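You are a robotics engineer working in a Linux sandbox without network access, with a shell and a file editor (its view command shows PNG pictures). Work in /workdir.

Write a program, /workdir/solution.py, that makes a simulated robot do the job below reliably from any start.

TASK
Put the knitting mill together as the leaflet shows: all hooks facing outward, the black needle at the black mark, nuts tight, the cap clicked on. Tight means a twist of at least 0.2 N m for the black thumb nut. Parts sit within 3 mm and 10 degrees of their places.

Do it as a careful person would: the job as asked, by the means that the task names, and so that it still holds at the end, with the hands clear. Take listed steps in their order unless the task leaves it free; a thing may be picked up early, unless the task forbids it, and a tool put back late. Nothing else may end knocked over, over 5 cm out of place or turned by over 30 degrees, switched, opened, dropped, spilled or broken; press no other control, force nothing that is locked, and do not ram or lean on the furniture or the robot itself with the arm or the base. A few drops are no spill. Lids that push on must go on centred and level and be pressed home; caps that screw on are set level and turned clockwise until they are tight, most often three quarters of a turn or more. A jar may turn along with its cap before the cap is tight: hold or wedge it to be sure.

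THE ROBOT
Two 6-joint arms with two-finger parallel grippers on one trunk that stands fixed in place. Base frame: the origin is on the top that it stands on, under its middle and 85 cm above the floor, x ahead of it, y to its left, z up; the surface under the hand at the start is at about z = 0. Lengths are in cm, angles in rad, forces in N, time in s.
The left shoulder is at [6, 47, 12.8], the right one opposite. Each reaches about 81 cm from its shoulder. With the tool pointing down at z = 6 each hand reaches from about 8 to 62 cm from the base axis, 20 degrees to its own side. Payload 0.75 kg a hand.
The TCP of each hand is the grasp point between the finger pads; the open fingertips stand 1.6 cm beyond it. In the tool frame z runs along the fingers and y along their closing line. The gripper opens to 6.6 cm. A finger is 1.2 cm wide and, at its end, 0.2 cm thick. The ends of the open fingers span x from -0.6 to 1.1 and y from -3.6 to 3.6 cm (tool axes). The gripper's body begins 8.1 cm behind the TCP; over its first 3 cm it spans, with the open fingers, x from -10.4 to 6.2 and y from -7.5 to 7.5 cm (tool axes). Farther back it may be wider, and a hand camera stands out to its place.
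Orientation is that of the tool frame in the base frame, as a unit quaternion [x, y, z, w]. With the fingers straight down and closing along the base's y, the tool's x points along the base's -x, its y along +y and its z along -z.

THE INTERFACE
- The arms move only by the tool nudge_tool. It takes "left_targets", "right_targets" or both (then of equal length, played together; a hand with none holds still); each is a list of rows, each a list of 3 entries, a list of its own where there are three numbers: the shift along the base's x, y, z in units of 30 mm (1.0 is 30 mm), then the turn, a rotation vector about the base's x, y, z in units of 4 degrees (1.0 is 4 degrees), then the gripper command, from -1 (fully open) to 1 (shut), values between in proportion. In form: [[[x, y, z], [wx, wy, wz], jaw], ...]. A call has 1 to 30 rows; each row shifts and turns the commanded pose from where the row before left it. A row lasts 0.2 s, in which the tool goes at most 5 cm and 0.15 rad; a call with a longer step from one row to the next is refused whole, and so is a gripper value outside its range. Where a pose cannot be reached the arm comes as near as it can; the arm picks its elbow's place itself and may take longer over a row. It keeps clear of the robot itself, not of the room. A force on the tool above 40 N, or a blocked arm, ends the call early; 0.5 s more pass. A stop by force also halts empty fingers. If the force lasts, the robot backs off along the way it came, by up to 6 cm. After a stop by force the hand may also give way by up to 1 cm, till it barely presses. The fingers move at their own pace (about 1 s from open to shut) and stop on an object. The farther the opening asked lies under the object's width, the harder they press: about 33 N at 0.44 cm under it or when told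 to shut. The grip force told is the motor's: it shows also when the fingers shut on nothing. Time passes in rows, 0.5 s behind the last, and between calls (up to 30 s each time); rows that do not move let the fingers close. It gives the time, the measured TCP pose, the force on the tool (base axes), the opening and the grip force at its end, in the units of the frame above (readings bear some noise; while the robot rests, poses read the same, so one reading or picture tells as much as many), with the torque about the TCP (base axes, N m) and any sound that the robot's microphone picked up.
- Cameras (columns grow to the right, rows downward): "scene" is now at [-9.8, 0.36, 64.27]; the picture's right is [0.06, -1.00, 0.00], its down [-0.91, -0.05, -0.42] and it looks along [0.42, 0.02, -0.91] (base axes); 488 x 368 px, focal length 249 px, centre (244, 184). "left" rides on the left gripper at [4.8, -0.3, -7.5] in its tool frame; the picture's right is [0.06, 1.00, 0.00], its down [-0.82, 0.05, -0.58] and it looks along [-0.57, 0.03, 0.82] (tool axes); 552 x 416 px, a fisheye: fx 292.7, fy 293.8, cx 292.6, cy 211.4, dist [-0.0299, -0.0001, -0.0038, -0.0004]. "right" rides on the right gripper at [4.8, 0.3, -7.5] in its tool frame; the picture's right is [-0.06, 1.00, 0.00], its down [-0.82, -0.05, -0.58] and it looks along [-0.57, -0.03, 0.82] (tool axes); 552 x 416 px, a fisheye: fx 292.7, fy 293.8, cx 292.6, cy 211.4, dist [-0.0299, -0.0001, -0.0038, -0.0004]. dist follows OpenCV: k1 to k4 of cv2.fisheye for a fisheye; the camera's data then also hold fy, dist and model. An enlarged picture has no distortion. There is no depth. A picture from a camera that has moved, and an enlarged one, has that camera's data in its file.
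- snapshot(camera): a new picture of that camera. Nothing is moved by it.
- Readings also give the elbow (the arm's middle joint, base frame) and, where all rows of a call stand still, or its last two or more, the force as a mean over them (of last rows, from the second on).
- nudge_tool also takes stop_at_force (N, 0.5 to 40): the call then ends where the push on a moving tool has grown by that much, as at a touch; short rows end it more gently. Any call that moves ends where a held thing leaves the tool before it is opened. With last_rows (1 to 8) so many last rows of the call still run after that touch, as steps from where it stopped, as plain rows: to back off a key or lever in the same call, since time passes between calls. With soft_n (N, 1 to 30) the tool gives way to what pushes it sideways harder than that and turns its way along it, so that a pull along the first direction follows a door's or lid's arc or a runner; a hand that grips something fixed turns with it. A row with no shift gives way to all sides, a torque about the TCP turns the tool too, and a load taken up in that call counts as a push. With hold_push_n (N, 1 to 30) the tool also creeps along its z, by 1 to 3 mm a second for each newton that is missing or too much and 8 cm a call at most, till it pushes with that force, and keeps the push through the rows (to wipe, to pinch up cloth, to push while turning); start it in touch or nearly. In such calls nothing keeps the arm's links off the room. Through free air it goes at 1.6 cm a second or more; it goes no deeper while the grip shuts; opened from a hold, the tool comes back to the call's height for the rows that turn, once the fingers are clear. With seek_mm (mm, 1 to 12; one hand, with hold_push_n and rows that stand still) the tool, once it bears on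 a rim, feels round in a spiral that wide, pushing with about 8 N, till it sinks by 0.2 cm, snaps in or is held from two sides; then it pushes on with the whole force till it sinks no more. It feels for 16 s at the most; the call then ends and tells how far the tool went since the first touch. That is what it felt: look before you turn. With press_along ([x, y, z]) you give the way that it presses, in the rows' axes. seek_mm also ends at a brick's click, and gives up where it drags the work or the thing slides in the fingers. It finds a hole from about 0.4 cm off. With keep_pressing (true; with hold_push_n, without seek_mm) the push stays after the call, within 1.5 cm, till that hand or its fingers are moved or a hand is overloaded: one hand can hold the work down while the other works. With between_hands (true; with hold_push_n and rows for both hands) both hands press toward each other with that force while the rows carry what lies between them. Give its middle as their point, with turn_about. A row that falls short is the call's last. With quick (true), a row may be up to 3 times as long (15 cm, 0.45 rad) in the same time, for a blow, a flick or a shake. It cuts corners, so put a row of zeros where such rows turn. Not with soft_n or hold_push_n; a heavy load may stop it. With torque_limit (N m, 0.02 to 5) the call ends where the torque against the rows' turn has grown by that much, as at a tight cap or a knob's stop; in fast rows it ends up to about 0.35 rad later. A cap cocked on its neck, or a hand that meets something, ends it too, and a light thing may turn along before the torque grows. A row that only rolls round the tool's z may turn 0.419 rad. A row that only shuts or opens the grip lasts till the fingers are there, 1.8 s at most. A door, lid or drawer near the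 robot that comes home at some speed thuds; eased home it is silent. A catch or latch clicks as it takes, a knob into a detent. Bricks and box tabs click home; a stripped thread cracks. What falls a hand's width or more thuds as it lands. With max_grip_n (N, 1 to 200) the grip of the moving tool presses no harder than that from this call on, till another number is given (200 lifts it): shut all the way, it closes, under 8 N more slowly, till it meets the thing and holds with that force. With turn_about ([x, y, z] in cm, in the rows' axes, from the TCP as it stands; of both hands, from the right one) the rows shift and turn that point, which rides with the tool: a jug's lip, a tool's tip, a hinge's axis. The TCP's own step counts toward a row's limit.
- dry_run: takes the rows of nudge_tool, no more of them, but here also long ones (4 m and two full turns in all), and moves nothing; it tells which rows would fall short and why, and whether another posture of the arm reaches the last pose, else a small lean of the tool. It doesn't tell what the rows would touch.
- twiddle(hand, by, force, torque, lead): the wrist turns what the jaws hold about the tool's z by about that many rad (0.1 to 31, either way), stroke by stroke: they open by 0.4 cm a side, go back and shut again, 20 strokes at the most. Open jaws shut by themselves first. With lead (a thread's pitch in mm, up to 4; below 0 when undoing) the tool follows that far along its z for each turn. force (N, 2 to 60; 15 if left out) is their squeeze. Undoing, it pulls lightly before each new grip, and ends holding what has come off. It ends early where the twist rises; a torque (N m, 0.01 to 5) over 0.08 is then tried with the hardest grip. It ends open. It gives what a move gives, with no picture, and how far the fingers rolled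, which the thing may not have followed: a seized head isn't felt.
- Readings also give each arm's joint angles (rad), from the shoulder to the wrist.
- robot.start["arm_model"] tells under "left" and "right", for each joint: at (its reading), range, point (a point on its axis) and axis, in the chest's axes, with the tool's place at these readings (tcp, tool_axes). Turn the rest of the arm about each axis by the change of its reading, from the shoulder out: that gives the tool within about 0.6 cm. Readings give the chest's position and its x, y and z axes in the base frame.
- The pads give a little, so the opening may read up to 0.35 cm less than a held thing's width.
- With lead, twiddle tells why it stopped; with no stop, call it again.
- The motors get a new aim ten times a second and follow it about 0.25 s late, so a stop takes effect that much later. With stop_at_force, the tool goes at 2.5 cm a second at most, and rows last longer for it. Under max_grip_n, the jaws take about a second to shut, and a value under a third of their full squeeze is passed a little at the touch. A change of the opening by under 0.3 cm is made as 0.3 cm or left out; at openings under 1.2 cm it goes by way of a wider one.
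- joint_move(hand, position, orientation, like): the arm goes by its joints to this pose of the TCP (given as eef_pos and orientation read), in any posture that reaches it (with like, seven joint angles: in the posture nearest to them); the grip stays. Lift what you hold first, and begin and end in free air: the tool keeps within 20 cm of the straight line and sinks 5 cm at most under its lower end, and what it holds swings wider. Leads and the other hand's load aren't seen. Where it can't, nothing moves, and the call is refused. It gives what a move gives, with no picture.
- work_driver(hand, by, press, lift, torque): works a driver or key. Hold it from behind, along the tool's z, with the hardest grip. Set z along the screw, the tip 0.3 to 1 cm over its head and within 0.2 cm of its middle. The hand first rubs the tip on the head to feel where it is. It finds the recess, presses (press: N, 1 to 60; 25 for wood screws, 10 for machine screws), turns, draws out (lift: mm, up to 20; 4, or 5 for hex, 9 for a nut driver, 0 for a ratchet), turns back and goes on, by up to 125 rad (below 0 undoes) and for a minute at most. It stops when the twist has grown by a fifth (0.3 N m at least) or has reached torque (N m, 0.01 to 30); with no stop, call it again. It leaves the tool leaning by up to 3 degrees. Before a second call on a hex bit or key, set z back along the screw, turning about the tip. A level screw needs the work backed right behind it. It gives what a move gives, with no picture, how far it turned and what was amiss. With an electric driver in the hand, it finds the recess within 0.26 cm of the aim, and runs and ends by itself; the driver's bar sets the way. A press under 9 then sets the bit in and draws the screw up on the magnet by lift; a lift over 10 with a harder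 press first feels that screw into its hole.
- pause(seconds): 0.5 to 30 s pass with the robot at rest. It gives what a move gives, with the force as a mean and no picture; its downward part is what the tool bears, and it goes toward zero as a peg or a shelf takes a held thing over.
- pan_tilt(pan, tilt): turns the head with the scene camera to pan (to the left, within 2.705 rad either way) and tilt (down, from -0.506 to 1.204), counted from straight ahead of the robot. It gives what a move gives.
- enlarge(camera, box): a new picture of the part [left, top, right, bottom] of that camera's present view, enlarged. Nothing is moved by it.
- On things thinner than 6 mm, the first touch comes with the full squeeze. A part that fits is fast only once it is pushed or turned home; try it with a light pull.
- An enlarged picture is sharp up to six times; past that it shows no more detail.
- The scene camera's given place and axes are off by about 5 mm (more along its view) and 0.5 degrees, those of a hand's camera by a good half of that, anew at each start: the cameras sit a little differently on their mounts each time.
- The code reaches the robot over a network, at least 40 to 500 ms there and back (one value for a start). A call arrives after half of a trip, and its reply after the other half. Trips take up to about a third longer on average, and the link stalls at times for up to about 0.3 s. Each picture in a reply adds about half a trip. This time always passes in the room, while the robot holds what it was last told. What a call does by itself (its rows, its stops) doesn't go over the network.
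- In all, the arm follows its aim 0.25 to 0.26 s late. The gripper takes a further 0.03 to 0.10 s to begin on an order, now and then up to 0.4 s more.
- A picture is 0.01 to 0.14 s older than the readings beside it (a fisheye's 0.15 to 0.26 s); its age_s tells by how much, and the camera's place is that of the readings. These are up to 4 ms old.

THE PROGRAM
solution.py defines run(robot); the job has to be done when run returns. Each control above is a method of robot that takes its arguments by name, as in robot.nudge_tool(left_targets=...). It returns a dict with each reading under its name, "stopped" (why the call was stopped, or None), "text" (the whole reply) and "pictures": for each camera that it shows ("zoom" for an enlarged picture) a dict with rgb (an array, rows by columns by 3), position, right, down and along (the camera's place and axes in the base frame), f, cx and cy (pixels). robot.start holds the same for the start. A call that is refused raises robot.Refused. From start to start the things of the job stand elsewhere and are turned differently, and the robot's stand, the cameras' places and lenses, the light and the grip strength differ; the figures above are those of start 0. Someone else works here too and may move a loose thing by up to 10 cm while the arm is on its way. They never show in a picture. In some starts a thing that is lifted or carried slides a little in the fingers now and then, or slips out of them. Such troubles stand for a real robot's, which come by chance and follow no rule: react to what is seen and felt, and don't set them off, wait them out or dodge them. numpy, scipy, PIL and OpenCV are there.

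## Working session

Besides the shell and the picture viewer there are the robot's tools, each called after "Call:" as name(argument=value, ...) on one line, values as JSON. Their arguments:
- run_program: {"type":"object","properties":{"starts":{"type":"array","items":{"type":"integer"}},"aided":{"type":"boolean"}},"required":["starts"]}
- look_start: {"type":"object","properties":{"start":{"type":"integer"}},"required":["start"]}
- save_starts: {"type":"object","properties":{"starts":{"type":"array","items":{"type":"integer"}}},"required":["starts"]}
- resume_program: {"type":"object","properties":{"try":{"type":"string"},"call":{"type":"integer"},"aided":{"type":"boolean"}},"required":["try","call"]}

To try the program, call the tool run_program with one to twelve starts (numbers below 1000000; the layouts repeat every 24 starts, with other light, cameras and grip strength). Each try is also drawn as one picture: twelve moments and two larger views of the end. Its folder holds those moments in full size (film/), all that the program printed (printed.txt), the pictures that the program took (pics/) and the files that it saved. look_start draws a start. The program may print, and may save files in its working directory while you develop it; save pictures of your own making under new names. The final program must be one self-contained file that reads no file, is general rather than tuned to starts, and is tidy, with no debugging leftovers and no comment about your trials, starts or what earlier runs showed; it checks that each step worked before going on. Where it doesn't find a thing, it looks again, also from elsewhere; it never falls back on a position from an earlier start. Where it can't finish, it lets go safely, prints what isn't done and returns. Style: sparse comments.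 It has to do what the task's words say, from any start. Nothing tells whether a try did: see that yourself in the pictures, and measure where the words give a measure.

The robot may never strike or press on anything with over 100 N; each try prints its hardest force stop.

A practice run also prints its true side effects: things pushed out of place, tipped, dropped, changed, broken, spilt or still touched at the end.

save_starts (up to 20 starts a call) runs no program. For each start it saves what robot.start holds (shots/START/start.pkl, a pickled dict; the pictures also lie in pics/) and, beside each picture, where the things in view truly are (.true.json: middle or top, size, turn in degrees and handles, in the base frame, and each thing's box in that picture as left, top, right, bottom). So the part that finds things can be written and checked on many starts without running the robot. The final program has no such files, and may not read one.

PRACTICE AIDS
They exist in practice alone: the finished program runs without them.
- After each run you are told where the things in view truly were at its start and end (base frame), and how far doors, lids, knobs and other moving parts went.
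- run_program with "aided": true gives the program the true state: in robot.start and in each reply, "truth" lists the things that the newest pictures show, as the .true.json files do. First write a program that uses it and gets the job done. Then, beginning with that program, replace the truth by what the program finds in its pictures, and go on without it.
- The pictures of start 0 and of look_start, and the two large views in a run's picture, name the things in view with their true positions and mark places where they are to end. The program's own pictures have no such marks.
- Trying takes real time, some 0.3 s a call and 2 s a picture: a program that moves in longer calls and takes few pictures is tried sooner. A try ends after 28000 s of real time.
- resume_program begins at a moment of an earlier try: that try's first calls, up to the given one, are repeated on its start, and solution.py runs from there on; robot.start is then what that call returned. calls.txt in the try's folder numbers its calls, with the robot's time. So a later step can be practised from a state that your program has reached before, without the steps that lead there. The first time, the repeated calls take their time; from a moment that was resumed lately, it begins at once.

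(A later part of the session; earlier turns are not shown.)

```bash
cd /workdir && cat src/c_kit.py src/d_arm.py
```

```text
# ---------------------------------------------------------------- the kit's shapes

def prism(outline, low, high):
    return np.array([[x, y, z] for z in (low, high) for x, y in outline])


def box(x, y, z):
    return np.array([[a, b, c] for a in x for b in y for c in z], float)


def disc(radius, low, high, sides=32, at=(0, 0)):
    return prism(radius * radial(np.arange(sides) * 2 * np.pi / sides)[:, :2] + at, low, high)


def rounded(x, y, radius):
    a = np.linspace(0, np.pi / 2, 6)
    return [(cx + sx * radius * (np.cos(t) - 1), cy + sy * radius * (np.sin(t) - 1))
            for cx, sx in zip(x, (-1, 1)) for cy, sy in zip(y, (-1, 1)) for t in a]


def hole(corners, colour="hole", traced=True, step=0.15):
    return Solid(corners, colour, step=step, traced=traced)


@functools.lru_cache(64)
def fingers(width):
    wedge = np.r_[box((-0.12, 0.88), (-0.02, 0.15), [1.5]), box((-1.9, 1.9), (0.49, 2.33), [-3.5])]
    root = np.r_[box((-1.9, 2.0), (0.49, 3.6), [-3.5]), box((-2.9, 3.7), (0.8, 4.0), [-6.3])]
    return [Solid((corners + Y * width / 2) * [1, side, 1], "black", step=step, traced=corners is wedge)
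            for corners, step in ((wedge, 0.12), (root, 9)) for side in (-1, 1)]


OPEN = 6.6
PALM = [Solid(box((-10.4, 6.2), (-7.5, 7.5), (-13, -8.1)), "black", step=9, traced=False),
        Solid(box((2.5, 7.0), (-2.5, 2.5), (-8.1, -7.0)), "black", step=9, traced=False)]


def station(radius, degrees, z):
    return pose(radius * radial(degrees * DEG) + z * Z, rot(Z * degrees * DEG))


BOARD, DECK, TOP = 0.9, 2.25, 7.1
SLOTS = [station(4.8, 30 * k, TOP) for k in range(12)]
MARKED = 6
MARK = box((-5.6, -5.4), (-0.15, 0.15), [TOP])
STUDS = [station(9.8, -60, 6.1), station(9.8, 120, 6.1)]
SHAFT = station(9.28, 230, 7.6)
SOCKET = station(8.8, 35, 4.5)
FRAME = pose([1.75, 9.93, 2.9])
MILL = [
    Solid(disc(5.78, DECK, TOP, 48), "white", step=0.2, holes=[
        hole(disc(3.7, DECK, TOP, 48), "white"),
        *(hole(put(T, box((-0.45, 0.45), (-0.35, 0.35), (-3, 0))), traced=k != MARKED, step=0.1)
          for k, T in enumerate(SLOTS))]),
    Solid(prism(rounded((-8.71, 8.71), (-12.13, 12.13), 1.96), 1.0, DECK), "pink", step=0.2),
    Solid(put(SOCKET, disc(1.18, -2.3, 0)), "pink", [hole(put(SOCKET, box((-0.55, 0.55), (-0.55, 0.55), (-2, 0))))]),
    *(Solid(put(T, disc(0.28, -3.8, -0.1, 8)), "steel", traced=False) for T in (*STUDS, SHAFT)),
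    *(Solid(box(x, (-0.35, 0.35), (TOP - 0.5, TOP + 0.02)), "black", traced=False) for x in ((-5.85, -5.3), (-4.3, -3.68))),
]
DRUM_TOP = np.concatenate([disc(radius, TOP, TOP, 48)[:48] for radius in (3.7, 4.2, 4.7, 5.2)])
STUD_END = [Solid(np.r_[disc(0.3, -0.9, -0.08, 24), disc(0.22, -0.08, 0, 24)], "steel", step=0.04)]
SHAFT_END = [Solid(np.r_[disc(0.4, -1, -0.15, 24), disc(0.25, -0.15, 0, 24)], "steel", step=0.04)]
FRAME_BARS = [Solid(box((-1.35, 1.35), (-1.95, 1.95), (-0.65, 0)), "pink", step=0.1,
                    holes=[hole(box((-1.1, 1.1), (-1.7, 1.7), (-0.65, 0)), step=0.1)])]
SOCKET_TOP = [Solid(disc(1.18, -1, 0), "pink", [hole(box((-0.55, 0.55), (-0.55, 0.55), (-2, 0)), step=0.04)])]


def needle(colour):
    profiles = ([(-0.4, 0.3), (0.4, 0.3), (0.4, 5), (0, 5.6), (-0.4, 5.6)],
                [(-0.4, 5.6), (0, 5.6), (0, 6.62), (-0.4, 6.62)],
                [(-0.4, 6.62), (0.9, 6.62), (0.6, 7.1), (-0.1, 7.1)],
                [(0.55, 6.62), (0.9, 6.62), (0.9, 5.93), (0.7, 5.93)])
    pieces = [prism(p, -0.3, 0.3)[:, [0, 2, 1]] for p in profiles]
    pieces[0] = np.r_[pieces[0], box((-0.25, 0.25), (-0.15, 0.15), [0])]
    return [Solid(corners, colour, step=0.06) for corners in pieces]


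def ring(colour, outer, height):
    return Solid(disc(outer, 0, height, 48), colour, [hole(disc(5.9, 0, height, 48), colour)])


LUG = [(6.5, -1.27), (10.27, -1.27), (11.1, -0.54), (11.1, 0.54), (10.27, 1.27), (6.5, 1.27)]
GEAR_RING = [ring("yellow", 6.88, 1.4)]
CLAMP_RING = [ring("teal", 6.9, 1)] + [
    Solid(prism(LUG, 0, 1) * [s, 1, 1], "teal", [hole(disc(0.39, 0, 1, 16, (9.8 * s, 0)), step=0.06)]) for s in (-1, 1)]
NUT = [Solid(disc(1.34, 0.45, 1.5, 12), "black", [hole(disc(0.34, 0.5, 1.5, 16), step=0.05)], step=0.06),
       Solid(disc(0.6, 0, 0.45, 8), "black", traced=False)]
BLUE_NEEDLE, BLACK_NEEDLE = needle("blue"), needle("black")
RACK_HOLES = np.arange(-9, 9.1, 3.6)
RACK = [Solid(box((-1.3, 1.3), (-10.4, 10.4), (0, 2)), "wood", step=0.1,
              holes=[hole(box((-0.45, 0.45), (y - 0.35, y + 0.35), (0.1, 2)), step=0.1) for y in RACK_HOLES])]
BLOCK = [Solid(box((-1.3, 1.3), (-1.3, 1.3), (0, 2)), "wood", step=0.1)]
WHEEL = [Solid(np.r_[disc(2.7, 3.47, 4.37), disc(2.62, 4.37, 4.45)], "white",
               [hole(disc(0.46, 3.47, 4.45, 16), step=0.06)], step=0.1),
         Solid(disc(2.15, 0, 1.3), "white", step=0.1), Solid(disc(0.9, 1.3, 3.47, 12), "white", traced=False),
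         Solid(np.r_[disc(0.55, 4.45, 6.37, 16, (2.1, 0)), disc(0.38, 6.37, 6.57, 16, (2.1, 0))], "pink", step=0.08)]
CAP = [Solid(np.r_[disc(0.85, 0, 1.2, 24), disc(0.5, 1.2, 1.5, 24)], "red", step=0.05)]
COUNTER = [Solid(box((-1.6, 1.6), (-1, 1), (0, 2.2)), "orange", step=0.08),
           Solid(box((-1.15, 1.15), (-0.6, 0.6), (2.1, 2.21)), "label", traced=False)]
GUIDE = [Solid(corners, "green", step=0.07) for corners in (
    np.r_[box((-0.5, 0.5), (-0.5, 0.5), (0.3, 8.5)), box((-0.35, 0.35), (-0.35, 0.35), [0])],
    box((0.5, 2.07), (-0.45, 0.45), (7.7, 8.5)), disc(0.63, 7.7, 8.5, 24, (2.07, 0)))]


class Grasp:
    """The hand's pose in a part's frame: the pads meet at centre, and the fingertips go deep beyond it."""

    def __init__(self, centre, width, yaw, deep, pitch=0, spare=1.4, pad=0.38, cost=0.0):
        self.centre, self.width, self.opening = np.array(centre, float), width, min(OPEN, width + spare)
        self.T = hand_pose(centre, yaw, pitch) @ pose([-pad, 0, deep - 1.5])
        self.cost = cost + 0.5 * (1.4 - spare)


class Part:
    """A kind of loose part: its looks, the turn after which it is the same, how it may lie and be held."""

    def __init__(self, name, shape, colours, period, grasps, lying=()):
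        self.name, self.shape, self.colours, self.period, self.grasps = name, shape, colours.split(), period, grasps
        self.corners = np.concatenate([s.corners for s in shape])
        self.middle = (self.corners.min(0) + self.corners.max(0)) / 2
        self.radius = np.linalg.norm(self.corners - self.middle, axis=1).max()
        self.turns = [spin(a * DEG) for a in range(0, 360, period or 20)]
        rolls = [pose(R=rot(w * 90 * DEG)) for w in (0 * Z, *lying)]
        self.rests = [raised(T, BOARD - put(T, self.corners)[:, 2].min()) for T in rolls]


def side_grasps(heights, width, thickness):
    """Grasps across a lying bar, leaning so that it can be stood up afterwards."""
    return [Grasp((0, 0, z), width, yaw, (thickness / 2 - short - 0.5 * np.sin(lean * DEG)) / np.cos(lean * DEG),
                  side * (90 - lean), spare, cost=0.1 * i + 0.02 * abs(lean - 40) + 6 * (short - 0.08))
            for i, z in enumerate(heights) for yaw in (90, -90) for side in (1, -1)
            for lean in (0, 20, 30, 40, 50) for spare, short in ((1.4, 0.08), (0.8, 0.08), (0.8, 0.3))]


NEEDLE_GRASPS = [Grasp((0.08, 0, 5.9), 0.6, 180, 0.6), Grasp((-0.1, 0, 5.9), 0.6, 0, 0.6, cost=1.5),
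                 *side_grasps((4.4,), 0.8, 0.7)]
YELLOW = Part("yellow gear ring", GEAR_RING, "yellow", 0, [Grasp((6.45, 0, 1.05), 1.05, yaw, 0.3) for yaw in (90, -90)])
TEAL = Part("teal clamp ring", CLAMP_RING, "teal", 180,
            [Grasp((8, 0, 0.55), 2.54, 180, 0.35), Grasp((8.2, 0, 0.55), 2.54, 0, 0.35, cost=1.5)])
THUMB_NUT = Part("black thumb nut", NUT, "black", 30,
                 [Grasp((0, 0, 1.0), 2.65, 15, 0.55, spare=spare, pad=0) for spare in (1.4, 0.8)])
BLACK = Part("black needle", BLACK_NEEDLE, "black", 360, NEEDLE_GRASPS, (X, -X))
BLUE = Part("blue needle", BLUE_NEEDLE, "blue", 360, NEEDLE_GRASPS, (X, -X))
CRANK = Part("white crank wheel", WHEEL, "white pink", 360,
             [Grasp((0, 0, 3.92), 5.4, yaw, 0.4, pad=0.3, cost=0.3 * (1 - np.cos(yaw * DEG)) * (abs(yaw) > 120))
              for yaw in range(-180, 180, 15)])
RED = Part("red cap", CAP, "red", 0, [Grasp((0, 0, 0.7), 1.7, 0, 0.4, spare=spare, pad=0.3) for spare in (1.4, 0.8)])
ORANGE = Part("orange row counter", COUNTER, "orange", 180,
              [Grasp((0, 0, 1.55), width, yaw, 0.45, pitch, cost=0.02 * abs(pitch) + 0.1 * width)
               for yaw, width in ((0, 2.0), (90, 3.2)) for pitch in range(-45, 46, 15)])
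GREEN = Part("green yarn guide", GUIDE, "green", 360,
             [Grasp((0, 0, 7.4), 1.0, yaw, 0.6, pitch, cost=0.02 * abs(pitch) + 0.5 * (yaw == 180))
              for yaw, pitch in ((0, 0), (0, 15), (0, -12), (180, 15), (180, 30))]
             + side_grasps((4.8, 5.6, 4.0), 1.0, 1.0), (X, -X))


class Seat:
    """Where a part ends, in the mill's frame.

    The part first touches at entry above that and is let go at release. The hand's
    camera sees the landmark, a (shape, pose) pair, with the part held at lookout above the entry.
    """

    def __init__(self, part, T, entry, release=0.0, landmark=None, lookout=1.3, cost=0.0):
        self.part, self.T, self.entry, self.release, self.cost = part, T, entry, release, cost
        self.landmark, self.lookout = landmark, lookout


SEATS = [
    Seat(YELLOW, pose([0, 0, DECK]), TOP - DECK, TOP - DECK - 0.6),
    Seat(TEAL, station(0, 120, 3.9), TOP - 3.9),
    *(Seat(THUMB_NUT, at_height(T, 4.9), 1.15, 0.55, (STUD_END, T), 4.2) for T in STUDS),
    Seat(BLACK, at_height(SLOTS[MARKED], 4.6), 2.5, lookout=5.0),
    *(Seat(BLUE, at_height(T, 4.6), 2.5, lookout=3.3) for T in SLOTS[MARKED + 1:] + SLOTS[:MARKED]),
    Seat(CRANK, pose(at_height(SHAFT, DECK)[:3, 3], rot(-Z * 90 * DEG)), 7.6 - DECK),
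    Seat(RED, at_height(SHAFT, 6.7), 0.9, 0.3, (SHAFT_END, SHAFT), 3.2),
    Seat(ORANGE, at_height(FRAME, DECK) @ spin(90 * DEG), 2.9 - DECK, 0.0, (FRAME_BARS, FRAME), 3.5),
    Seat(GREEN, at_height(SOCKET, 2.5) @ spin(np.pi), 2.0, 0.0, (SOCKET_TOP, SOCKET), 3.5),
]


# ---------------------------------------------------------------- the arms

FRICTION = np.array([2.5, 14, 4, 3, 3.5, 3]) * 1e-3  # rad by which a moving joint trails its command
GIVE = np.array([1, 4, 1, 0, 0, 0]) * 1e-3  # rad by which it trails for each N m
USUAL_LOAD = np.array([0, 5, 3, 0, 0, 0])


class Arm:
    """One arm, moved in true poses.

    It learns two things as it works: how far the joints, the shoulder and the
    camera truly lie from their readings, and how far the joints trail their commands.
    """

    def __init__(self, robot, side, sounds):
        self.robot, self.side, self.sounds = robot, side, sounds
        start = robot.start
        model = start["arm_model"][side]
        chest = np.subtract(start[side + "_eef_pos"], model["tcp"])
        self.joints = [i for i, axis in enumerate(model["axis"]) if any(axis)]
        self.axes = unit(np.array(model["axis"])[self.joints])
        self.points = np.array(model["point"])[self.joints] + chest
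        self.zero = np.array(model["at"])[self.joints]
        self.limits = np.array(model["range"])[self.joints] + [0.04, -0.04]
        self.limits[[2, 4], 0] = 0.42, 0.25  # clear of the stretched elbow and the straight wrist
        self.tip = pose(model["tcp"] + chest, Rotation.from_matrix(np.transpose(model["tool_axes"])).as_matrix())
        self.sign, self.spin = np.sign(self.points[0, 1]), np.sign(self.axes[5] @ self.tip[:3, 2])
        self.note(start)
        self.whole, self.gain = View(start["pictures"][side]), np.ones(3)
        self.lens = inv(self.tip) @ self.whole.T
        self.jaw = OPEN
        # joint offsets, give under load, shoulder's place, camera's shift and turn
        self.errors = np.zeros(21)
        self.error_prior = np.diag(np.r_[np.full(6, 3 * DEG), np.array([1, 1, 2, 8, 4, 1]) * 1e-3,
                                         0.8, 0.8, 0.25, np.full(3, 0.3), np.full(3, 0.4 * DEG)] ** -2.0)
        self.sightings = []
        # command's offset, sag under load, friction, friction under load, local rest
        self.lag = np.r_[np.zeros(12), FRICTION, np.zeros(12)]
        self.lag_cov = np.diag(np.r_[np.zeros(6), np.array([0, 1.5, 3, 6, 6, 0]) * 1e-3, FRICTION / 2,
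                                     np.array([0, 1.5, 1.5, 0, 0, 0]) * 1e-3, np.full(6, 3e-3)] ** 2)
        self.anchor()

    def note(self, reply):
        """Takes the joint angles that agree best with all of the rounded readings."""
        self.reply, self.width = reply, reply[self.side + "_grip_width"]
        self.sounds += re.findall("snap|pop", str(reply.get("heard")))
        told = pose(reply[self.side + "_eef_pos"], Rotation.from_quat(reply[self.side + "_orientation"]).as_matrix())
        q = (np.array(reply[self.side + "_joint angles"])[self.joints] / DEG).round(1) * DEG
        T, J, _ = self.chain(q)
        info = spread(0.015, 0.05)
        self.q = q + np.linalg.solve(J.T @ info @ J + np.eye(6) / (0.03 * DEG) ** 2, J.T @ info @ gap(T, told))

    def anchor(self, doubt=1.0):
        """Starts the record of the command anew, after a call that has moved it on its own."""
        self.command, self.aim = self.chain(self.q)[0], self.q
        self.lag[:6] = self.lag_cov[:6] = self.lag_cov[:, :6] = 0
        self.lag_cov[:6, :6] = np.linalg.inv(spread(0.6 * doubt, 0.7 * doubt))
        LAGLOG.append((self.side, "anchor", self.q, self.reply["text"][-300:]))  #D

    def chain(self, q):
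        """The tool's pose, its Jacobian and a rough gravity torque at each joint."""
        T, axes, points = np.eye(4), [], []
        for axis, point, angle in zip(self.axes, self.points, q - self.zero):
            axes.append(T[:3, :3] @ axis)
            points.append(put(T, point))
            R = rot(axis * angle)
            T = T @ pose(point - R @ point, R)
        T, axes, points = T @ self.tip, np.array(axes), np.array(points)
        mass = np.array([0, 0, 0.7, 0.6, 0.3, 0.8])
        lever = np.array([mass[j:] @ (points[j:] - points[j]) for j in range(6)])
        load = (np.cross(lever, -0.1 * Z) * axes).sum(1)
        return T, np.r_[np.cross(axes, T[:3, 3] - points).T, axes.T], load

    def solve(self, T, q):
        for _ in range(40):
            now, J, _ = self.chain(q)
            step = np.linalg.lstsq(J, gap(now, T), rcond=None)[0]
            q = q + step / max(1, abs(step).max() / 0.4)
            if abs(step).max() < 1e-4:
                return q
        return None

    def bent(self, q):
        return q + self.errors[:6] + self.errors[6:12] * (self.chain(q)[2] - USUAL_LOAD)

    def true(self, q=None):
        return moved(self.chain(self.bent(self.q if q is None else q))[0], self.errors[12:15])

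    def mount(self):
        return moved(self.lens, self.errors[15:])

    def angles(self, T, near=None):
        """The readings at which the tool truly is at T, or None if that is out of reach."""
        if near is None:
            across = T[:2, 3] - self.points[0, :2]
            waist = heading(across) * self.axes[0, 2]
            near = np.array([waist, 0, 1.5, 0, 1.6, 0])
            turned = self.chain(near)[0]
            near[5] = heading(turned[:3, :3].T @ T[:3, 0]) * (self.chain(near)[1][3:, 5] @ turned[:3, 2])
        goal = self.solve(moved(T, -self.errors[12:15]), near)
        if goal is None:
            return None
        q = 2 * goal - self.bent(goal)
        q = wrap(q + goal - self.bent(q))
        return q if (q > self.limits[:, 0]).all() and (q < self.limits[:, 1]).all() else None

    def reaches(self, *poses):
        return all(self.angles(T) is not None for T in poses)

    def aloft(self, T, z):
        """The pose at that height, leaning outward as far as the wrist needs it to."""
        T = at_height(T, z)
        axis = unit(np.cross(T[:3, 3] - self.points[0], Z))
        for lean in range(0, 50, 5):
            leaning = moved(T, np.r_[0, 0, 0, axis * lean * DEG])
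            if self.reaches(leaning):
                return leaning
        return None

    def meets_robot(self, *targets):
        poses = [self.chain(q)[0] for q in self.path(targets, 3)]
        poses = [self.command] + [poses[i] for i in np.linspace(0, len(poses) - 1, 16).round().astype(int)[1:]]
        rows = [self.row(gap(a, b)) for a, b in zip(poses, poses[1:])]
        return "fall short" in self.robot.dry_run(**{self.side + "_targets": rows})["text"]

    def trail(self, q, way):
        T, J, load = self.chain(q)
        offset = np.linalg.inv(J)
        return np.c_[offset[:, :3], offset[:, 3:] @ T[:3, :3], np.diag(load), np.diag(way),
                     np.diag(way * (abs(load) - 5)), np.eye(6)]

    def path(self, targets, speed):
        qs, T0 = [self.q], self.true()
        for T1 in targets:
            q0, q1 = qs[-1], self.angles(T1)
            if q1 is None:
                raise Trouble(f"the {self.side} hand cannot reach {T1[:3, 3].round(1)}")
            turn = abs(q1 - q0)
            count = int(max(norm(gap(T0, T1)[:3]) / speed, (turn[5] + turn[0]) / 0.1 if turn[5] > 0.3 else 0,
                            norm(gap(T0, T1)[3:]) / 0.1, turn[:5].max() / 0.13)) + 1
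            for s in np.arange(1, count + 1) / count:
                blend = q0 + s * (q1 - q0)
                T = pose(T0[:3, 3] + s * (T1[:3, 3] - T0[:3, 3]), self.true(blend)[:3, :3])
                q = self.angles(T, blend)
                qs.append(blend if q is None else q)
            T0 = T1
        return qs

    def row(self, d=np.zeros(6)):
        return [(d[:3] / 3).tolist(), (d[3:] / (4 * DEG)).tolist(), float(np.clip(1 - 2 * self.jaw / OPEN, -1, 1))]

    def send(self, rows, **options):
        for i in range(0, len(rows), 30):
            try:
                self.note(self.robot.nudge_tool(**{self.side + "_targets": rows[i:i + 30]}, **options))
            except self.robot.Refused as refusal:
                self.anchor()
                raise Trouble(f"a move was refused: {refusal}") from refusal
            self.reply.get("heard") and say("   HEARD", self.reply["heard"])  #D
            if self.reply["stopped"] or "as far as" in self.reply["text"]:
                self.anchor(0.3 if "now the measured" in self.reply["text"] else 1)
                return False
        return True

    def go(self, *targets, speed=3.0, free=True, still=1, push=0.0):
        """Moves along straight lines, pushing down with push N; tells whether the call ran through."""
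        qs = self.path(targets, speed)
        centre = self.trail(self.q, np.zeros(6)) @ self.lag
        band = self.trail(self.q, np.ones(6)) @ self.lag - centre
        way = np.clip((self.aim - self.q - centre) / np.maximum(band, 1e-3), -1, 1)
        rows, edge, driven = [], self.q, np.zeros(6, bool)
        for q in qs[1:]:
            going = abs(q - edge) > 5e-4
            way, edge, driven = np.where(going, np.sign(q - edge), way), np.where(going, q, edge), driven | going
            self.aim = q + self.trail(q, way) @ self.lag - GIVE * self.chain(q)[1][2] * push / 100
            T = self.chain(self.aim)[0]
            d = gap(self.command, T)
            parts = int(max(norm(d[:3]) / 4.9, norm(d[3:]) / 0.148)) + 1
            rows += [self.row(d / parts)] * parts
            self.command = T
        before = self.q
        LAGLOG.append((self.side, self.q, qs, self.aim, way, driven, free))  #D
        if not self.send(rows + [self.row()] * still):
            return False
        LAGLOG[-1] += (self.q,)  #D
        if free:
            self.learn_lag(self.trail(self.q, way)[driven], (self.aim - self.q)[driven], norm(self.q[:5] - before[:5]))
        return True

    def fly(self, *targets):
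        if not self.go(*targets, still=3):
            raise Trouble(f"the {self.side} arm was stopped on its way: {self.reply['stopped']}")

    def learn_lag(self, H, seen, travel):
        self.lag_cov[24:, 24:] += np.eye(6) * (0.5e-3 ** 2 + 4e-3 ** 2 * min(travel, 1))
        gain = self.lag_cov @ H.T @ np.linalg.inv(H @ self.lag_cov @ H.T + np.eye(len(H)) * 1.6e-3 ** 2)
        self.lag = self.lag + gain @ (seen - H @ self.lag)
        self.lag_cov = self.lag_cov - gain @ H @ self.lag_cov

    def sink(self, T, start, within, points=((0, 0, 1.2),), tries=5):
        """Comes down to T from start above it, correcting until the tool's points are in line."""
        for height in [start] + [0.0] * tries:
            sunk = min(0.0, self.true()[2, 3] - 0.05 - T[2, 3] - height)
            if not self.go(raised(T, height + max(sunk, -0.2 - height)), speed=1.0, still=2):
                raise Trouble(f"the {self.side} hand met something on its way down")
            miss = put(self.true(), points) - put(T, points)
            say("    sink", height, (miss * 10).round(1).tolist(), rel(T, self.true())[3:])  #D
            if height == 0 and np.linalg.norm(miss[:, :2], axis=1).max() < within and abs(miss[:, 2].mean()) < 0.25:
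                return True
        return False

    def ease(self):
        """Takes the command back to where friction alone holds the arm."""
        self.aim = self.q + self.trail(self.q, np.zeros(6)) @ self.lag
        T = self.chain(self.aim)[0]
        d, self.command = gap(self.command, T), T
        self.send([self.row(d / 2)] * 2)

    def roll(self, angle, step=0.4, still=0, **options):
        """Turns the last joint alone, clockwise as seen from the wrist; tells whether the call ran through."""
        count = int(abs(angle) / step) + 1
        axis = self.command[:3, :3] @ rot(-self.lag[3:6]) @ Z
        d = np.r_[0, 0, 0, axis * angle / count]
        self.command = moved(self.command, d * count)
        self.aim = self.aim + np.eye(6)[5] * angle * self.spin
        return self.send([self.row(d)] * count + [self.row()] * still, **options)

    def grip(self, width, force=None):
        self.jaw = width
        self.send([self.row()], **({} if force is None else {"max_grip_n": force}))
        return self.width

    def look(self, around=None, zoom=4.0):
        """A picture from the hand's camera, enlarged about some points if they leave room for that."""
        self.whole.T = self.true() @ self.mount()
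        box = None if around is None else self.whole.box(around, zoom)
        if box is None or box[2] - box[0] > 0.75 * self.whole.size[0]:
            view = View(self.robot.snapshot(camera=self.side)["pictures"][self.side], self.gain)
        else:
            view = View(self.robot.enlarge(camera=self.side, box=box)["pictures"]["zoom"], self.gain)
        view.q, view.fingers = self.q, fingers(self.width)
        return self.place(view)

    def place(self, view):
        view.tool = self.true(view.q)
        view.T = view.tool @ self.mount()
        view.hands = [(view.fingers, view.tool)]
        return view

    def see_fingers(self, *views):
        """Learns from the fingers' outline where the camera sits on the hand."""
        view = views[0]
        for v in views:
            v.hands = []
        fit = Fit(views, view.fingers, view.tool, spread(0.4, 0.4), reaches=(24, 16, 9, 5, 3, 2))
        if fit.share > 0.35:
            turn = np.kron(np.eye(2), view.tool[:3, :3])
            cov = np.linalg.inv(turn.T @ fit.info @ turn + spread(5, 20)) + np.linalg.inv(spread(0.03, 0.2))
            self.sightings.append((None, inv(view.T) @ fit.T, np.linalg.inv(cov), np.eye(4)))
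            self.refit()
        for v in views:
            self.place(v)
        return fit

    def calibrate(self, view, fit, mill):
        """Takes in where a picture showed the mill."""
        lever = np.eye(6)
        lever[:3, 3:] = np.cross(np.eye(3), fit.T[:3, 3] - view.T[:3, 3]).T
        cov = np.linalg.inv(fit.info + spread(5, 20)) + lever @ np.linalg.inv(spread(0.02, 0.06)) @ lever.T
        self.sightings.append((view.q, inv(view.T) @ fit.T, np.linalg.inv(cov), mill))
        self.refit()
        self.place(view)

    def refit(self):
        for _ in range(3):
            H, pull = self.error_prior.copy(), -self.error_prior @ self.errors
            for q, seen, info, place in self.sightings:
                tool, J = np.eye(4), np.zeros((6, 15))
                if q is not None:
                    tool, joints = self.true(q), self.chain(self.bent(q))[1]
                eye = tool @ self.mount()
                there, R = eye @ seen, tool[:3, :3]
                if q is not None:
                    joints[:3] += np.cross(joints[3:].T, there[:3, 3] - tool[:3, 3]).T
                    J = np.c_[joints, joints * (self.chain(q)[2] - USUAL_LOAD), np.eye(6, 3)]
                J = np.c_[J, np.r_[R, 0 * R], np.r_[np.cross(R.T, there[:3, 3] - eye[:3, 3]).T, R]]
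                miss = gap(there, place)
                info = info / (1 + miss @ info @ miss / 30)
                H, pull = H + J.T @ info @ J, pull + J.T @ info @ miss
            self.errors = self.errors + np.linalg.solve(H, pull)
```

```bash
cd /workdir && cat src/e_find.py src/f_bench.py
```

```text
# ---------------------------------------------------------------- finding things

def blobs(mask, least):
    labels, count = ndimage.label(mask)
    found = [np.argwhere(labels[s] == i + 1)[:, ::-1] + (s[1].start, s[0].start)
             for i, s in enumerate(ndimage.find_objects(labels))]
    return sorted((b for b in found if len(b) >= least), key=len, reverse=True)


def circle(P):
    fit = np.linalg.lstsq(np.c_[2 * P[:, :2], np.ones(len(P))], (P[:, :2] ** 2).sum(1), rcond=None)[0]
    return fit[:2], float(np.sqrt(abs(fit[2] + fit[:2] @ fit[:2])))


def spot_drum(view, yaw):
    """The mill's pose from the slots in a view, turned by less than 15 degrees from yaw."""
    light = cv2.GaussianBlur(view.rgb.min(2), (0, 0), 0.7)
    top = SLOTS[0][2, 3]
    best = []
    for level in np.percentile(light, 98.5) * np.array([0.85, 0.75, 0.65]):
        white = (light > level) & (likeness("white", view.rgb) > 0.2)
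        for ring in blobs(white, 400)[:5]:
            mask = np.zeros_like(white)
            mask[ring[:, 1], ring[:, 0]] = True
            spots = []
            for b in blobs(ndimage.binary_fill_holes(mask) & ~mask, 6):
                size = np.ptp(view.on_plane(b, top), axis=0).max()
                if 0.3 < size < 1.4 and light[b[:, 1], b[:, 0]].mean() < 0.8 * level:
                    spots.append(b.mean(0))
            while len(spots) > max(5, len(best)):
                P = view.on_plane(np.array(spots), top)
                middle, radius = circle(P)
                off = abs(np.linalg.norm(P[:, :2] - middle, axis=1) - radius)
                if off.max() < 0.25 and 4 < radius < 5.7:
                    best = spots
                    break
                spots.pop(off.argmax())
    if not best:
        return None
    P = view.on_plane(np.array(best), top)
    middle = circle(P)[0]
    angles = np.arctan2(*(P[:, :2] - middle).T[::-1]) - yaw
    twist = np.angle(np.exp(12j * angles).sum()) / 12
    slots = np.array([SLOTS[k % 12][:3, 3] for k in np.round((angles - twist) / (30 * DEG)).astype(int)])
    guess = pose([*middle, 0], rot(Z * (yaw + twist)))
    prior = np.linalg.cholesky(spread(2, 5)).T * 0.3
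    d = least_squares(lambda d: np.r_[(view.project(put(moved(guess, d), slots)) - best).ravel(), prior @ d],
                      np.zeros(6), loss="soft_l1", f_scale=0.3).x
    return moved(guess, d)


class Patch:
    """A square of a view, thinned out, on which poses of a part are tried."""

    def __init__(self, view, part, middle, others):
        half = 1.25 * part.radius * view.scale(middle)
        steps = np.linspace(-half, half, 64)
        uv = (view.project(middle) + np.stack(np.meshgrid(steps, steps), -1)).reshape(-1, 2)
        self.view, self.part, self.uv = view, part, uv[view.shows(uv, 0)]
        self.eye, self.rays = view.T[:3, 3], view.rays(self.uv)
        self.behind, known = cast(view.hands + list(others), self.eye, self.rays)
        x, y = self.uv.round().astype(int).T
        self.open = {colour: np.where(known == "hole", "black", known) != colour for colour in part.colours}
        self.seen = {colour: view.mask(colour)[y, x] * self.open[colour] for colour in part.colours}

    def drawn(self, T):
        depth, colours = cast([(self.part.shape, T)], self.eye, self.rays)
        return {c: (colours == c) & (depth < self.behind) & self.open[c] for c in self.seen}

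    def overlap(self, T):
        drawn = self.drawn(T)
        shared = sum(self.seen[c] @ drawn[c] for c in drawn)
        return shared / (sum(self.seen[c].sum() + drawn[c].sum() for c in drawn) - shared + 1)

    def cover(self, T):
        drawn = self.drawn(T)
        return sum(self.seen[c] @ drawn[c] for c in drawn) / (sum(d.sum() for d in drawn.values()) + 1)

    def centred(self, T, uv):
        drawn = self.drawn(T)[self.part.colours[0]]
        if not drawn.any():
            return T
        z = put(T, self.part.middle)[2]
        return moved(T, self.view.on_plane(uv, z) - self.view.on_plane(self.uv[drawn].mean(0), z))


def candidates(view, part, others, least=0.2):
    """Rough poses, the likeliest first, from blobs of the part's colour and size within the work area."""
    found = []
    for blob in blobs(ndimage.binary_closing(view.mask(part.colours[0]) > 0.5, iterations=2), 5)[:40]:
        blob = blob[::len(blob) // 600 + 1]
        depth, known = cast(view.hands + others, view.T[:3, 3], view.rays(blob))
        under = np.maximum(view.T[2, 3] + view.rays(blob)[:, 2] * depth, BOARD)
        new = np.where(known == "hole", "black", known) != part.colours[0]
        if new.sum() < 4:
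            continue
        blob, floor = blob[new], np.percentile(under[new], 30)
        P = view.on_plane(blob, floor + 1)
        (x, y), radius = cv2.minEnclosingCircle(P[:, :2].astype(np.float32))
        if not (0.3 < radius / part.radius < 1.7 and -8 < x < 55 and abs(y) < 55):
            continue
        patch, uv, tried = Patch(view, part, np.array([x, y, floor + 1]), others), blob.mean(0), []
        for rest in part.rests:
            for yaw in np.arange(0, max(part.period if rest[2, 2] > 0.9 else 360, 1), 12):
                T = spin(yaw * DEG) @ raised(rest, floor - BOARD)
                T = moved(T, view.on_plane(uv, put(T, part.middle)[2]) - put(T, part.middle))
                T = patch.centred(patch.centred(T, uv), uv)
                tried.append((patch.overlap(T), T))
        tried.sort(key=lambda t: -t[0])
        found.append((tried[0][0], [T for _, T in tried[:3]]))
    return [poses for score, poses in sorted(found, key=lambda f: -f[0]) if score > least]


def best_fit(views, part, starts, prior, others, guess=None):
    """The fit, from any of the starts, that agrees best with the edges and colours; it gets a score."""
    middle = put(starts[0], part.middle)
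    patch = Patch(views[0], part, middle, others)
    reach = np.clip(0.25 * views[0].scale(middle), 4, 12)
    fits = [Fit(views, part.shape, T if guess is None else guess, prior, others,
                (1.5 * reach, reach, 0.5 * reach + 1, 2.5, 2), T) for T in starts]
    for fit in fits:
        fit.score, fit.cover = 0.6 * patch.overlap(fit.T) + 0.4 * min(1, fit.share / 0.75), patch.cover(fit.T)
    return max(fits, key=lambda fit: fit.score)


GRID = np.arange(-55, 55, 0.25)


def from_above(view, z):
    """Points of a level plane and their colours."""
    ground = np.stack(np.meshgrid(GRID, GRID, [z], indexing="ij"), -1)[:, :, 0]
    return ground, view.sample(view.project(ground))


def spot_board(view, mill):
    """The grey board that the mill stands on."""
    ground, rgb = from_above(view, BOARD)
    ground = ground[::2, ::2]
    grey = (rgb[..., 0] < 1.15 * rgb[..., 2])[::2, ::2] & (likeness("teal", rgb[::2, ::2]) < 0.5)
    eye = view.T[:3, 3]
    hidden = np.isfinite(cast([(MILL, mill)], eye, unit(ground.reshape(-1, 3) - eye))[0]).reshape(grey.shape)
    labels = ndimage.label(ndimage.binary_opening(grey & ~ndimage.binary_dilation(hidden), iterations=2))[0]
    near = labels[ndimage.binary_dilation(hidden, iterations=5)]
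    P = put(inv(mill), ground[np.isin(labels, near[near > 0]) | (hidden & (near.max() == 0))])
    low, high = np.percentile(P, (0.2, 99.8), axis=0) + [[-0.6], [0.6]]
    return [Solid(box((low[0], high[0]), (low[1], high[1]), (0, BOARD)), "board", step=0.3, traced=False)]


def spot_holders(view, board, mill):
    """Rough poses of the wooden racks on the board, and of the wooden block with its dark hole."""
    ground, rgb = from_above(view, BOARD + 2)
    wood, light = likeness("wood", rgb), rgb.max(2)
    local = put(inv(mill), ground)
    free = (board[0].inset(local) > 1) & (MILL[1].inset(local) < -1)
    best, turn = np.zeros(wood.shape), np.zeros(wood.shape)
    u, v = np.meshgrid(*[np.arange(-42, 43) * 0.25] * 2, indexing="ij")
    for angle in np.arange(-90, 90, 3) * DEG:
        across, along = u * np.cos(angle) + v * np.sin(angle), v * np.cos(angle) - u * np.sin(angle)
        kernels = ((abs(across - at) < half) & (abs(along) < 10.4) for at, half in ((0, 1.2), (-2.6, 0.6), (2.6, 0.6)))
        bar, left, right = (cv2.filter2D(wood, -1, k / k.sum()) for k in kernels)
        score = (bar - np.maximum(left, right)) * free
        turn[score > best] = angle
        best = np.maximum(best, score)
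    racks = []
    while best.max() > 0.3 and len(racks) < 3:
        at = np.unravel_index(best.argmax(), best.shape)
        racks.append(pose(ground[at] - 2 * Z, rot(Z * turn[at])))
        free &= (abs(put(inv(racks[-1]), ground))[..., :2] > [4, 19]).any(-1)
        best *= free
    rim = np.pad(np.zeros((7, 7)), 1, constant_values=1 / 32)
    score = free * cv2.filter2D(wood, -1, rim) * (1 - cv2.blur(light, (3, 3)) / cv2.filter2D(light + 0.01, -1, rim))
    return racks, pose(ground.reshape(-1, 3)[score.argmax()] - 2 * Z, mill[:3, :3]) if score.max() > 0.2 else None


def read_rack(view, guess):
    """A rack's exact pose with the needles that stand in it."""

    def shanks(T, heights):
        points = box((-0.2, 0.2), (-0.1, 0.1), heights)
        rgb = np.array([view.sample(view.project(put(T, points + Y * at))[None]).mean((0, 1))
                        for y in RACK_HOLES for at in (y, y - 1.8 * np.sign(y))])
        red, _, blue = (rgb[::2] / np.median(rgb[rgb[:, 0] >= np.median(rgb[:, 0])], axis=0)).T
        return np.maximum(blue - red, 1 - red), blue

    def needles(T):
        away = spin(np.pi * (T[0, 0] > 0))
        return [(BLUE if blue > 0.75 else BLACK, T @ pose([0, y, 0]) @ away)
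                for y, contrast, blue in zip(RACK_HOLES, *shanks(T, (3.8, 4.2, 4.6))) if contrast > 0.3]

    rack = max((guess @ pose([x, y, 0]) for x in (0, -0.3, 0.3) for y in np.arange(-1.8, 1.8, 0.1)),
               key=lambda T: shanks(T, (2.0, 2.3))[0].sum())
    shape = RACK + [Solid(put(inv(rack) @ T, box((-0.4, 0.4), (-0.3, 0.3), (2, 5))), part.colours[0], step=0.08)
                    for part, T in needles(rack)]
    fit = Fit([view], shape, rack, spread([0.5, 0.5, 0.03], [0.1, 0.1, 2]), reaches=(7, 4, 2.5, 2))
    return fit, needles(fit.T)


# ---------------------------------------------------------------- the bench

class Piece:
    """A part on the bench; its holder is a rack, the mill or an arm."""

    def __init__(self, part, T, holder=None):
        self.part, self.T, self.holder = part, T, holder
        self.seat, self.home, self.turned = None, False, 0.0

    @property
    def middle(self):
        return put(self.T, self.part.middle)


class Bench:
    """The robot with what it knows of the things before it."""

    def __init__(self, robot):
        self.robot, self.sounds = robot, []
        self.arms = Arm(robot, "left", self.sounds), Arm(robot, "right", self.sounds)
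        self.mill, self.head_error, self.wide, self.board = None, np.eye(4), None, None
        self.holders, self.pieces, self.parked, self.gain = [], [], set(), np.ones(3)

    def things(self, but=None, mill=True):
        return ([(MILL, self.mill)] * mill + self.holders
                + [(piece.part.shape, piece.T) for piece in self.pieces if piece is not but])

    def obstacles(self, but=None):
        edges = [put(T, s.edges[:, 0]) for shape, T in self.things(but) + [self.board] for s in shape]
        return np.concatenate(edges + [put(self.mill, DRUM_TOP)])

    def ground(self, P):
        (board,), T = self.board
        return np.where(MILL[1].inset(put(inv(self.mill), P)) > 0, DECK, BOARD * (board.inset(put(inv(T), P)) > 0))

    def scene(self, around=None, zoom=3.0):
        if around is None:
            view = self.wide = View(self.robot.snapshot(camera="scene")["pictures"]["scene"], self.gain)
        else:
            view = View(self.robot.enlarge(camera="scene", box=self.wide.box(around, zoom))["pictures"]["zoom"], self.gain)
        view.T = self.head_error @ view.T
        keep(view, "scene")  #D
        return view

    def balance(self, view):
        """The gains that give the board its usual colour in a view."""
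        P = np.array([(x, y, BOARD) for x in np.arange(-9, 8, 0.5) for y in np.arange(-22, 22, 0.5)])
        P = put(self.mill, P[MILL[1].inset(P) < -1.5])
        rgb = view.sample(view.project(P[view.clear(P, self.things())])[None])[0]
        rgb = rgb[(np.ptp(rgb, axis=1) < 0.25 * rgb.max(1)) & (rgb.max(1) < 0.97)]
        return GREY / np.median(rgb / rgb[:, 1:2], axis=0) if len(rgb) > 50 else np.ones(3)

    def park(self, *arms):
        for arm in arms:
            if arm not in self.parked:
                up = arm.aloft(arm.true(), max(arm.true()[2, 3], 19))
                arm.fly(*[up] * (up is not None), hand_pose([26, 32 * arm.sign, 26]))
                self.parked.add(arm)

    def route(self, arm, start, end, load=None, but=None):
        """Poses that lead over everything between two poses, with load as points in the tool's frame."""
        P = self.obstacles(but)
        run = end[:2, 3] - start[:2, 3]
        share = np.clip((P[:, :2] - start[:2, 3]) @ run / (run @ run + 1e-6), 0, 1)
        aside = np.linalg.norm(P[:, :2] - start[:2, 3] - share[:, None] * run, axis=1)
        body = np.concatenate([s.corners for s in fingers(OPEN) + PALM] + [load] * (load is not None))
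        top = P[aside < 15, 2].max(initial=BOARD) + 1.5
        ways = [arm.aloft(T, max(T[2, 3], top - (body @ T[2, :3]).min())) for T in (start, end)]
        if any(T is None for T in ways):
            raise Trouble(f"the {arm.side} hand cannot rise high enough")
        return ways + [end]

    def travel(self, arm, end, load=None, but=None):
        self.park(*(other for other in self.arms if other is not arm))
        self.parked.discard(arm)
        arm.fly(*self.route(arm, arm.true(), end, load, but))

    def bases(self):
        """Rough poses of the pink base in a new picture from the head."""
        wide = self.scene()
        for blob in blobs(ndimage.binary_closing(wide.mask("pink") > 0.5, iterations=2), 300)[:3]:
            (x, y), sides, angle = cv2.minAreaRect(wide.on_plane(blob, DECK)[:, :2].astype(np.float32))
            if 14 < min(sides) < 22 and 20 < max(sides) < 30:
                yield pose([x, y, 0], rot(Z * (angle + 90 * (sides[0] > sides[1])) * DEG))

    def find_mill(self):
        for arm in self.arms:
            up = arm.aloft(arm.true(), min(arm.true()[2, 3] + 7, 39))
            arm.fly(up, arm.aloft(hand_pose([33, 30 * arm.sign, 0]), min(up[2, 3], 37)))
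            self.park(arm)
        for pan, down in ((0, 1.15), (0, 0.95), (0.6, 1.1), (-0.6, 1.1)):
            self.robot.pan_tilt(pan=pan, tilt=down)
            for base in self.bases():
                view = self.scene(put(base, 4 * Z), 3.2)
                guess = spot_drum(view, heading(base[:3, 0]))
                if guess is None:
                    continue
                guess = min((guess, guess @ spin(np.pi)), key=lambda T: view.sample(view.project(put(T, MARK))[None]).mean())
                fit = Fit([view], MILL, guess, spread(1.5, 0.7), reaches=(6, 4, 2.5, 2))
                if fit.share > 0.3:
                    self.mill = level(fit.T)
                    self.head_error = self.mill @ inv(fit.T)
                    self.wide.T = self.head_error @ self.wide.T
                    self.gain = self.balance(self.wide)
                    self.scene()
                    return
        raise Trouble("the mill's base is not to be seen")

    def track_mill(self):
        """Follows the mill, with all that sits on it, if it has shifted."""
        self.park(*self.arms)
        riders, back = [piece for piece in self.pieces if piece.holder is MILL], inv(self.mill)
        for base in [self.mill, *self.bases()]:
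            base = base @ spin(np.pi * (base[:3, 0] @ self.mill[:3, 0] < 0))
            fit = Fit([self.scene(put(base, 4 * Z), 3.2)], MILL, base, spread([0.5, 0.5, 0.01], [0.02, 0.02, 2]),
                      [(piece.part.shape, base @ back @ piece.T) for piece in riders], (9, 6, 4, 2.5, 2))
            say("  track %.2f" % fit.share, rel(self.mill, fit.T))  #D
            if fit.share > 0.3:
                self.mill = level(fit.T)
                for piece in riders:
                    piece.T = self.mill @ back @ piece.T
                return
        raise Trouble("the mill's base is not to be seen")

    def review(self):
        """Forgets the pieces that the head's camera no longer shows on the mill."""
        view = self.scene(put(self.mill, 5 * Z), 3.5)
        for piece in [piece for piece in self.pieces if piece.holder is MILL]:
            fit = best_fit([view], piece.part, [piece.T], spread(0.12, 1.5), self.things(piece))
            say("  review", piece.part.name, "%.2f %.2f" % (fit.cover, fit.score), wrel(piece.T, fit.T))  #D
            if fit.cover < (0.25 if "black" in piece.part.colours else 0.05):
                self.pieces.remove(piece)

    def missing(self, part):
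        return sum(seat.part is part for seat in SEATS) - sum(piece.part is part for piece in self.pieces)

    def survey(self):
        """Notes the board, its holders and every loose part that the head's camera shows."""
        self.board = spot_board(self.wide, self.mill), self.mill
        racks, block = spot_holders(self.wide, self.board[0], self.mill)
        self.holders = [(BLOCK, block)] * (block is not None)
        self.pieces = [piece for piece in self.pieces if piece.holder is MILL]
        for guess in racks:
            fit, needles = read_rack(self.scene(put(guess, 3 * Z), 4), guess)
            say("  rack %.2f" % fit.share, fit.T[:2, 3], "".join(p.name[2] for p, _ in needles))  #D
            if fit.share > 0.12:
                self.holders.append((RACK, fit.T))
                self.pieces += [Piece(part, T, RACK) for part, T in needles]
        for part in (YELLOW, TEAL, CRANK, RED, ORANGE, GREEN, THUMB_NUT, BLACK, BLUE):
            if self.missing(part) > 0:
                self.spot(self.wide, self.scene, part, self.missing(part))
        for p in self.pieces: p.holder is None and say(p.part.name, rel(self.mill @ pose([-24, 0, 0]), p.T))  #D

    def search(self, part):
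        """Looks for a part more closely, and then from the hands."""
        self.park(*self.arms)
        for x, y in itertools.product((24, 4, 42), (0, 22, -22, 42, -42)):
            if self.spot(self.scene([x, y, BOARD], 3.5), self.scene, part, 1):
                return True
        for arm, (x, y, yaw) in itertools.product(self.arms, ((26, 20, -90), (18, 6, -45), (36, 6, -135), (12, 22, -90))):
            self.travel(arm, hand_pose([x, y * arm.sign, 19], yaw * arm.sign))
            if self.spot(arm.look(), arm.look, part, 1):
                return True
        return False

    def spot(self, view, enlarge, part, wanted):
        """Adds the pieces of a kind that a view shows, each checked in an enlargement."""
        found = 0
        for rough in candidates(view, part, self.things(), 0.05)[:wanted + 4]:
            middle = put(rough[0], part.middle)
            close = enlarge(middle, np.clip(110 / part.radius / view.scale(middle), 1.4, 6))
            for starts in candidates(close, part, self.things())[:2]:
                fit = best_fit([close], part, starts, self.resting(part, starts[0]), self.things())
                say("  spot", part.name, "%.2f" % fit.score, put(fit.T, part.middle))  #D
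                if fit.score > 0.62 and found < wanted:
                    self.pieces.append(Piece(part, self.set_down(close, part, fit.T, self.things(), 25).T))
                    found += 1
            if found == wanted:
                break
        return found

    def resting(self, part, T, shift=1.0):
        return spread([shift, shift, 0.5], [3, 3, 10 if part.period or T[2, 2] < 0.9 else 0.1], pivot=T[:3, :3] @ part.middle)

    def set_down(self, view, part, T, others, doubt):
        """Fits a part again as one that lies flat, if it lies on one level and leans by less than doubt degrees."""
        P = put(T, part.corners)
        levels = self.ground(P[P[:, 2] < P[:, 2].min() + 0.45 + 0.1 * part.radius])
        rest = max(part.rests, key=lambda rest: rest[2, :3] @ T[2, :3])
        free = best_fit([view], part, [T], self.resting(part, T, 0.3), others)
        corners, ray = put(free.T, part.corners), put(free.T, part.middle) - view.T[:3, 3]
        free.T = moved(free.T, ray / ray[2] * max(0, np.percentile(self.ground(corners) - corners[:, 2], 90)))
        if abs(levels - np.median(levels)).mean() > 0.1 or rest[2, :3] @ T[2, :3] < np.cos(doubt * DEG):
            return free
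        flat = spin(heading(T[:3, 0]) - heading(rest[:3, 0])) @ raised(rest, np.median(levels) - BOARD)
        middle = view.on_plane(view.project(put(T, part.middle)), put(flat, part.middle)[2])
        flat = moved(flat, middle - put(flat, part.middle))
        prior = spread([0.5, 0.5, 0.05], [0.7, 0.7, 5 if part.period else 0.1], pivot=flat[:3, :3] @ part.middle)
        fit = best_fit([view], part, [flat], prior, others)
        return fit if fit.score > free.score - 0.07 else free

    def see_mill(self, arm, *views, rough=False, learn=True):
        """Sharpens the arm's calibration on the mill in its views; gives the mill's pose as they show it."""
        guess = spot_drum(views[0], heading(self.mill[:3, 0])) if rough else self.mill
        if guess is None:
            return None
        others = self.things(mill=False)
        fit = Fit(views, MILL, guess, spread(1, 3) if rough else spread(0.4, 1.5), others,
                  (4, 2.5, 2) if rough else (9, 6, 4, 2.5, 2))
        say("   mill %.2f n %d" % (fit.share, fit.count), rel(self.mill, fit.T))  #D
        if fit.count < 80 or fit.share < 0.25:
            return None
        if not learn:
            return fit.T
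        before = views[0].T
        arm.calibrate(views[0], fit, self.mill)
        for view in views:
            arm.place(view)
        return Fit(views, MILL, self.mill, spread(0.08, 0.15), others, (2.5, 2), views[0].T @ inv(before) @ fit.T).T

    def calibrate(self, arm):
        s, gains = arm.sign, []
        self.parked.discard(arm)
        stands = [((0, 7, 21), -90, 0), ((-2, 4, 18), 0, 0), ((3, 4, 17), -160, 0), ((0, 6, 15), -90, -10),
                  ((-4, 2, 14), 40, 10), ((-10, 22, 16), -60, 20), ((-12, 12, 16), -40, 15)]
        for (x, y, z), yaw, lean in stands:
            arm.fly(hand_pose(self.mill[:3, 3] + [x, s * y, z], s * yaw, lean))
            view = arm.look()
            if len(gains) < 2:
                arm.see_fingers(view)
            if self.see_mill(arm, view, rough=len(gains) < 3) is not None:
                gains.append(self.balance(view))
            keep(view, "calib", arm)  #D
        self.park(arm)
        if len(gains) < 4:
            raise Trouble(f"the {arm.side} camera does not show the mill well enough")
        arm.gain = arm.gain * np.median(gains, axis=0)
        say("  gain", arm.gain, self.gain)  #D
```

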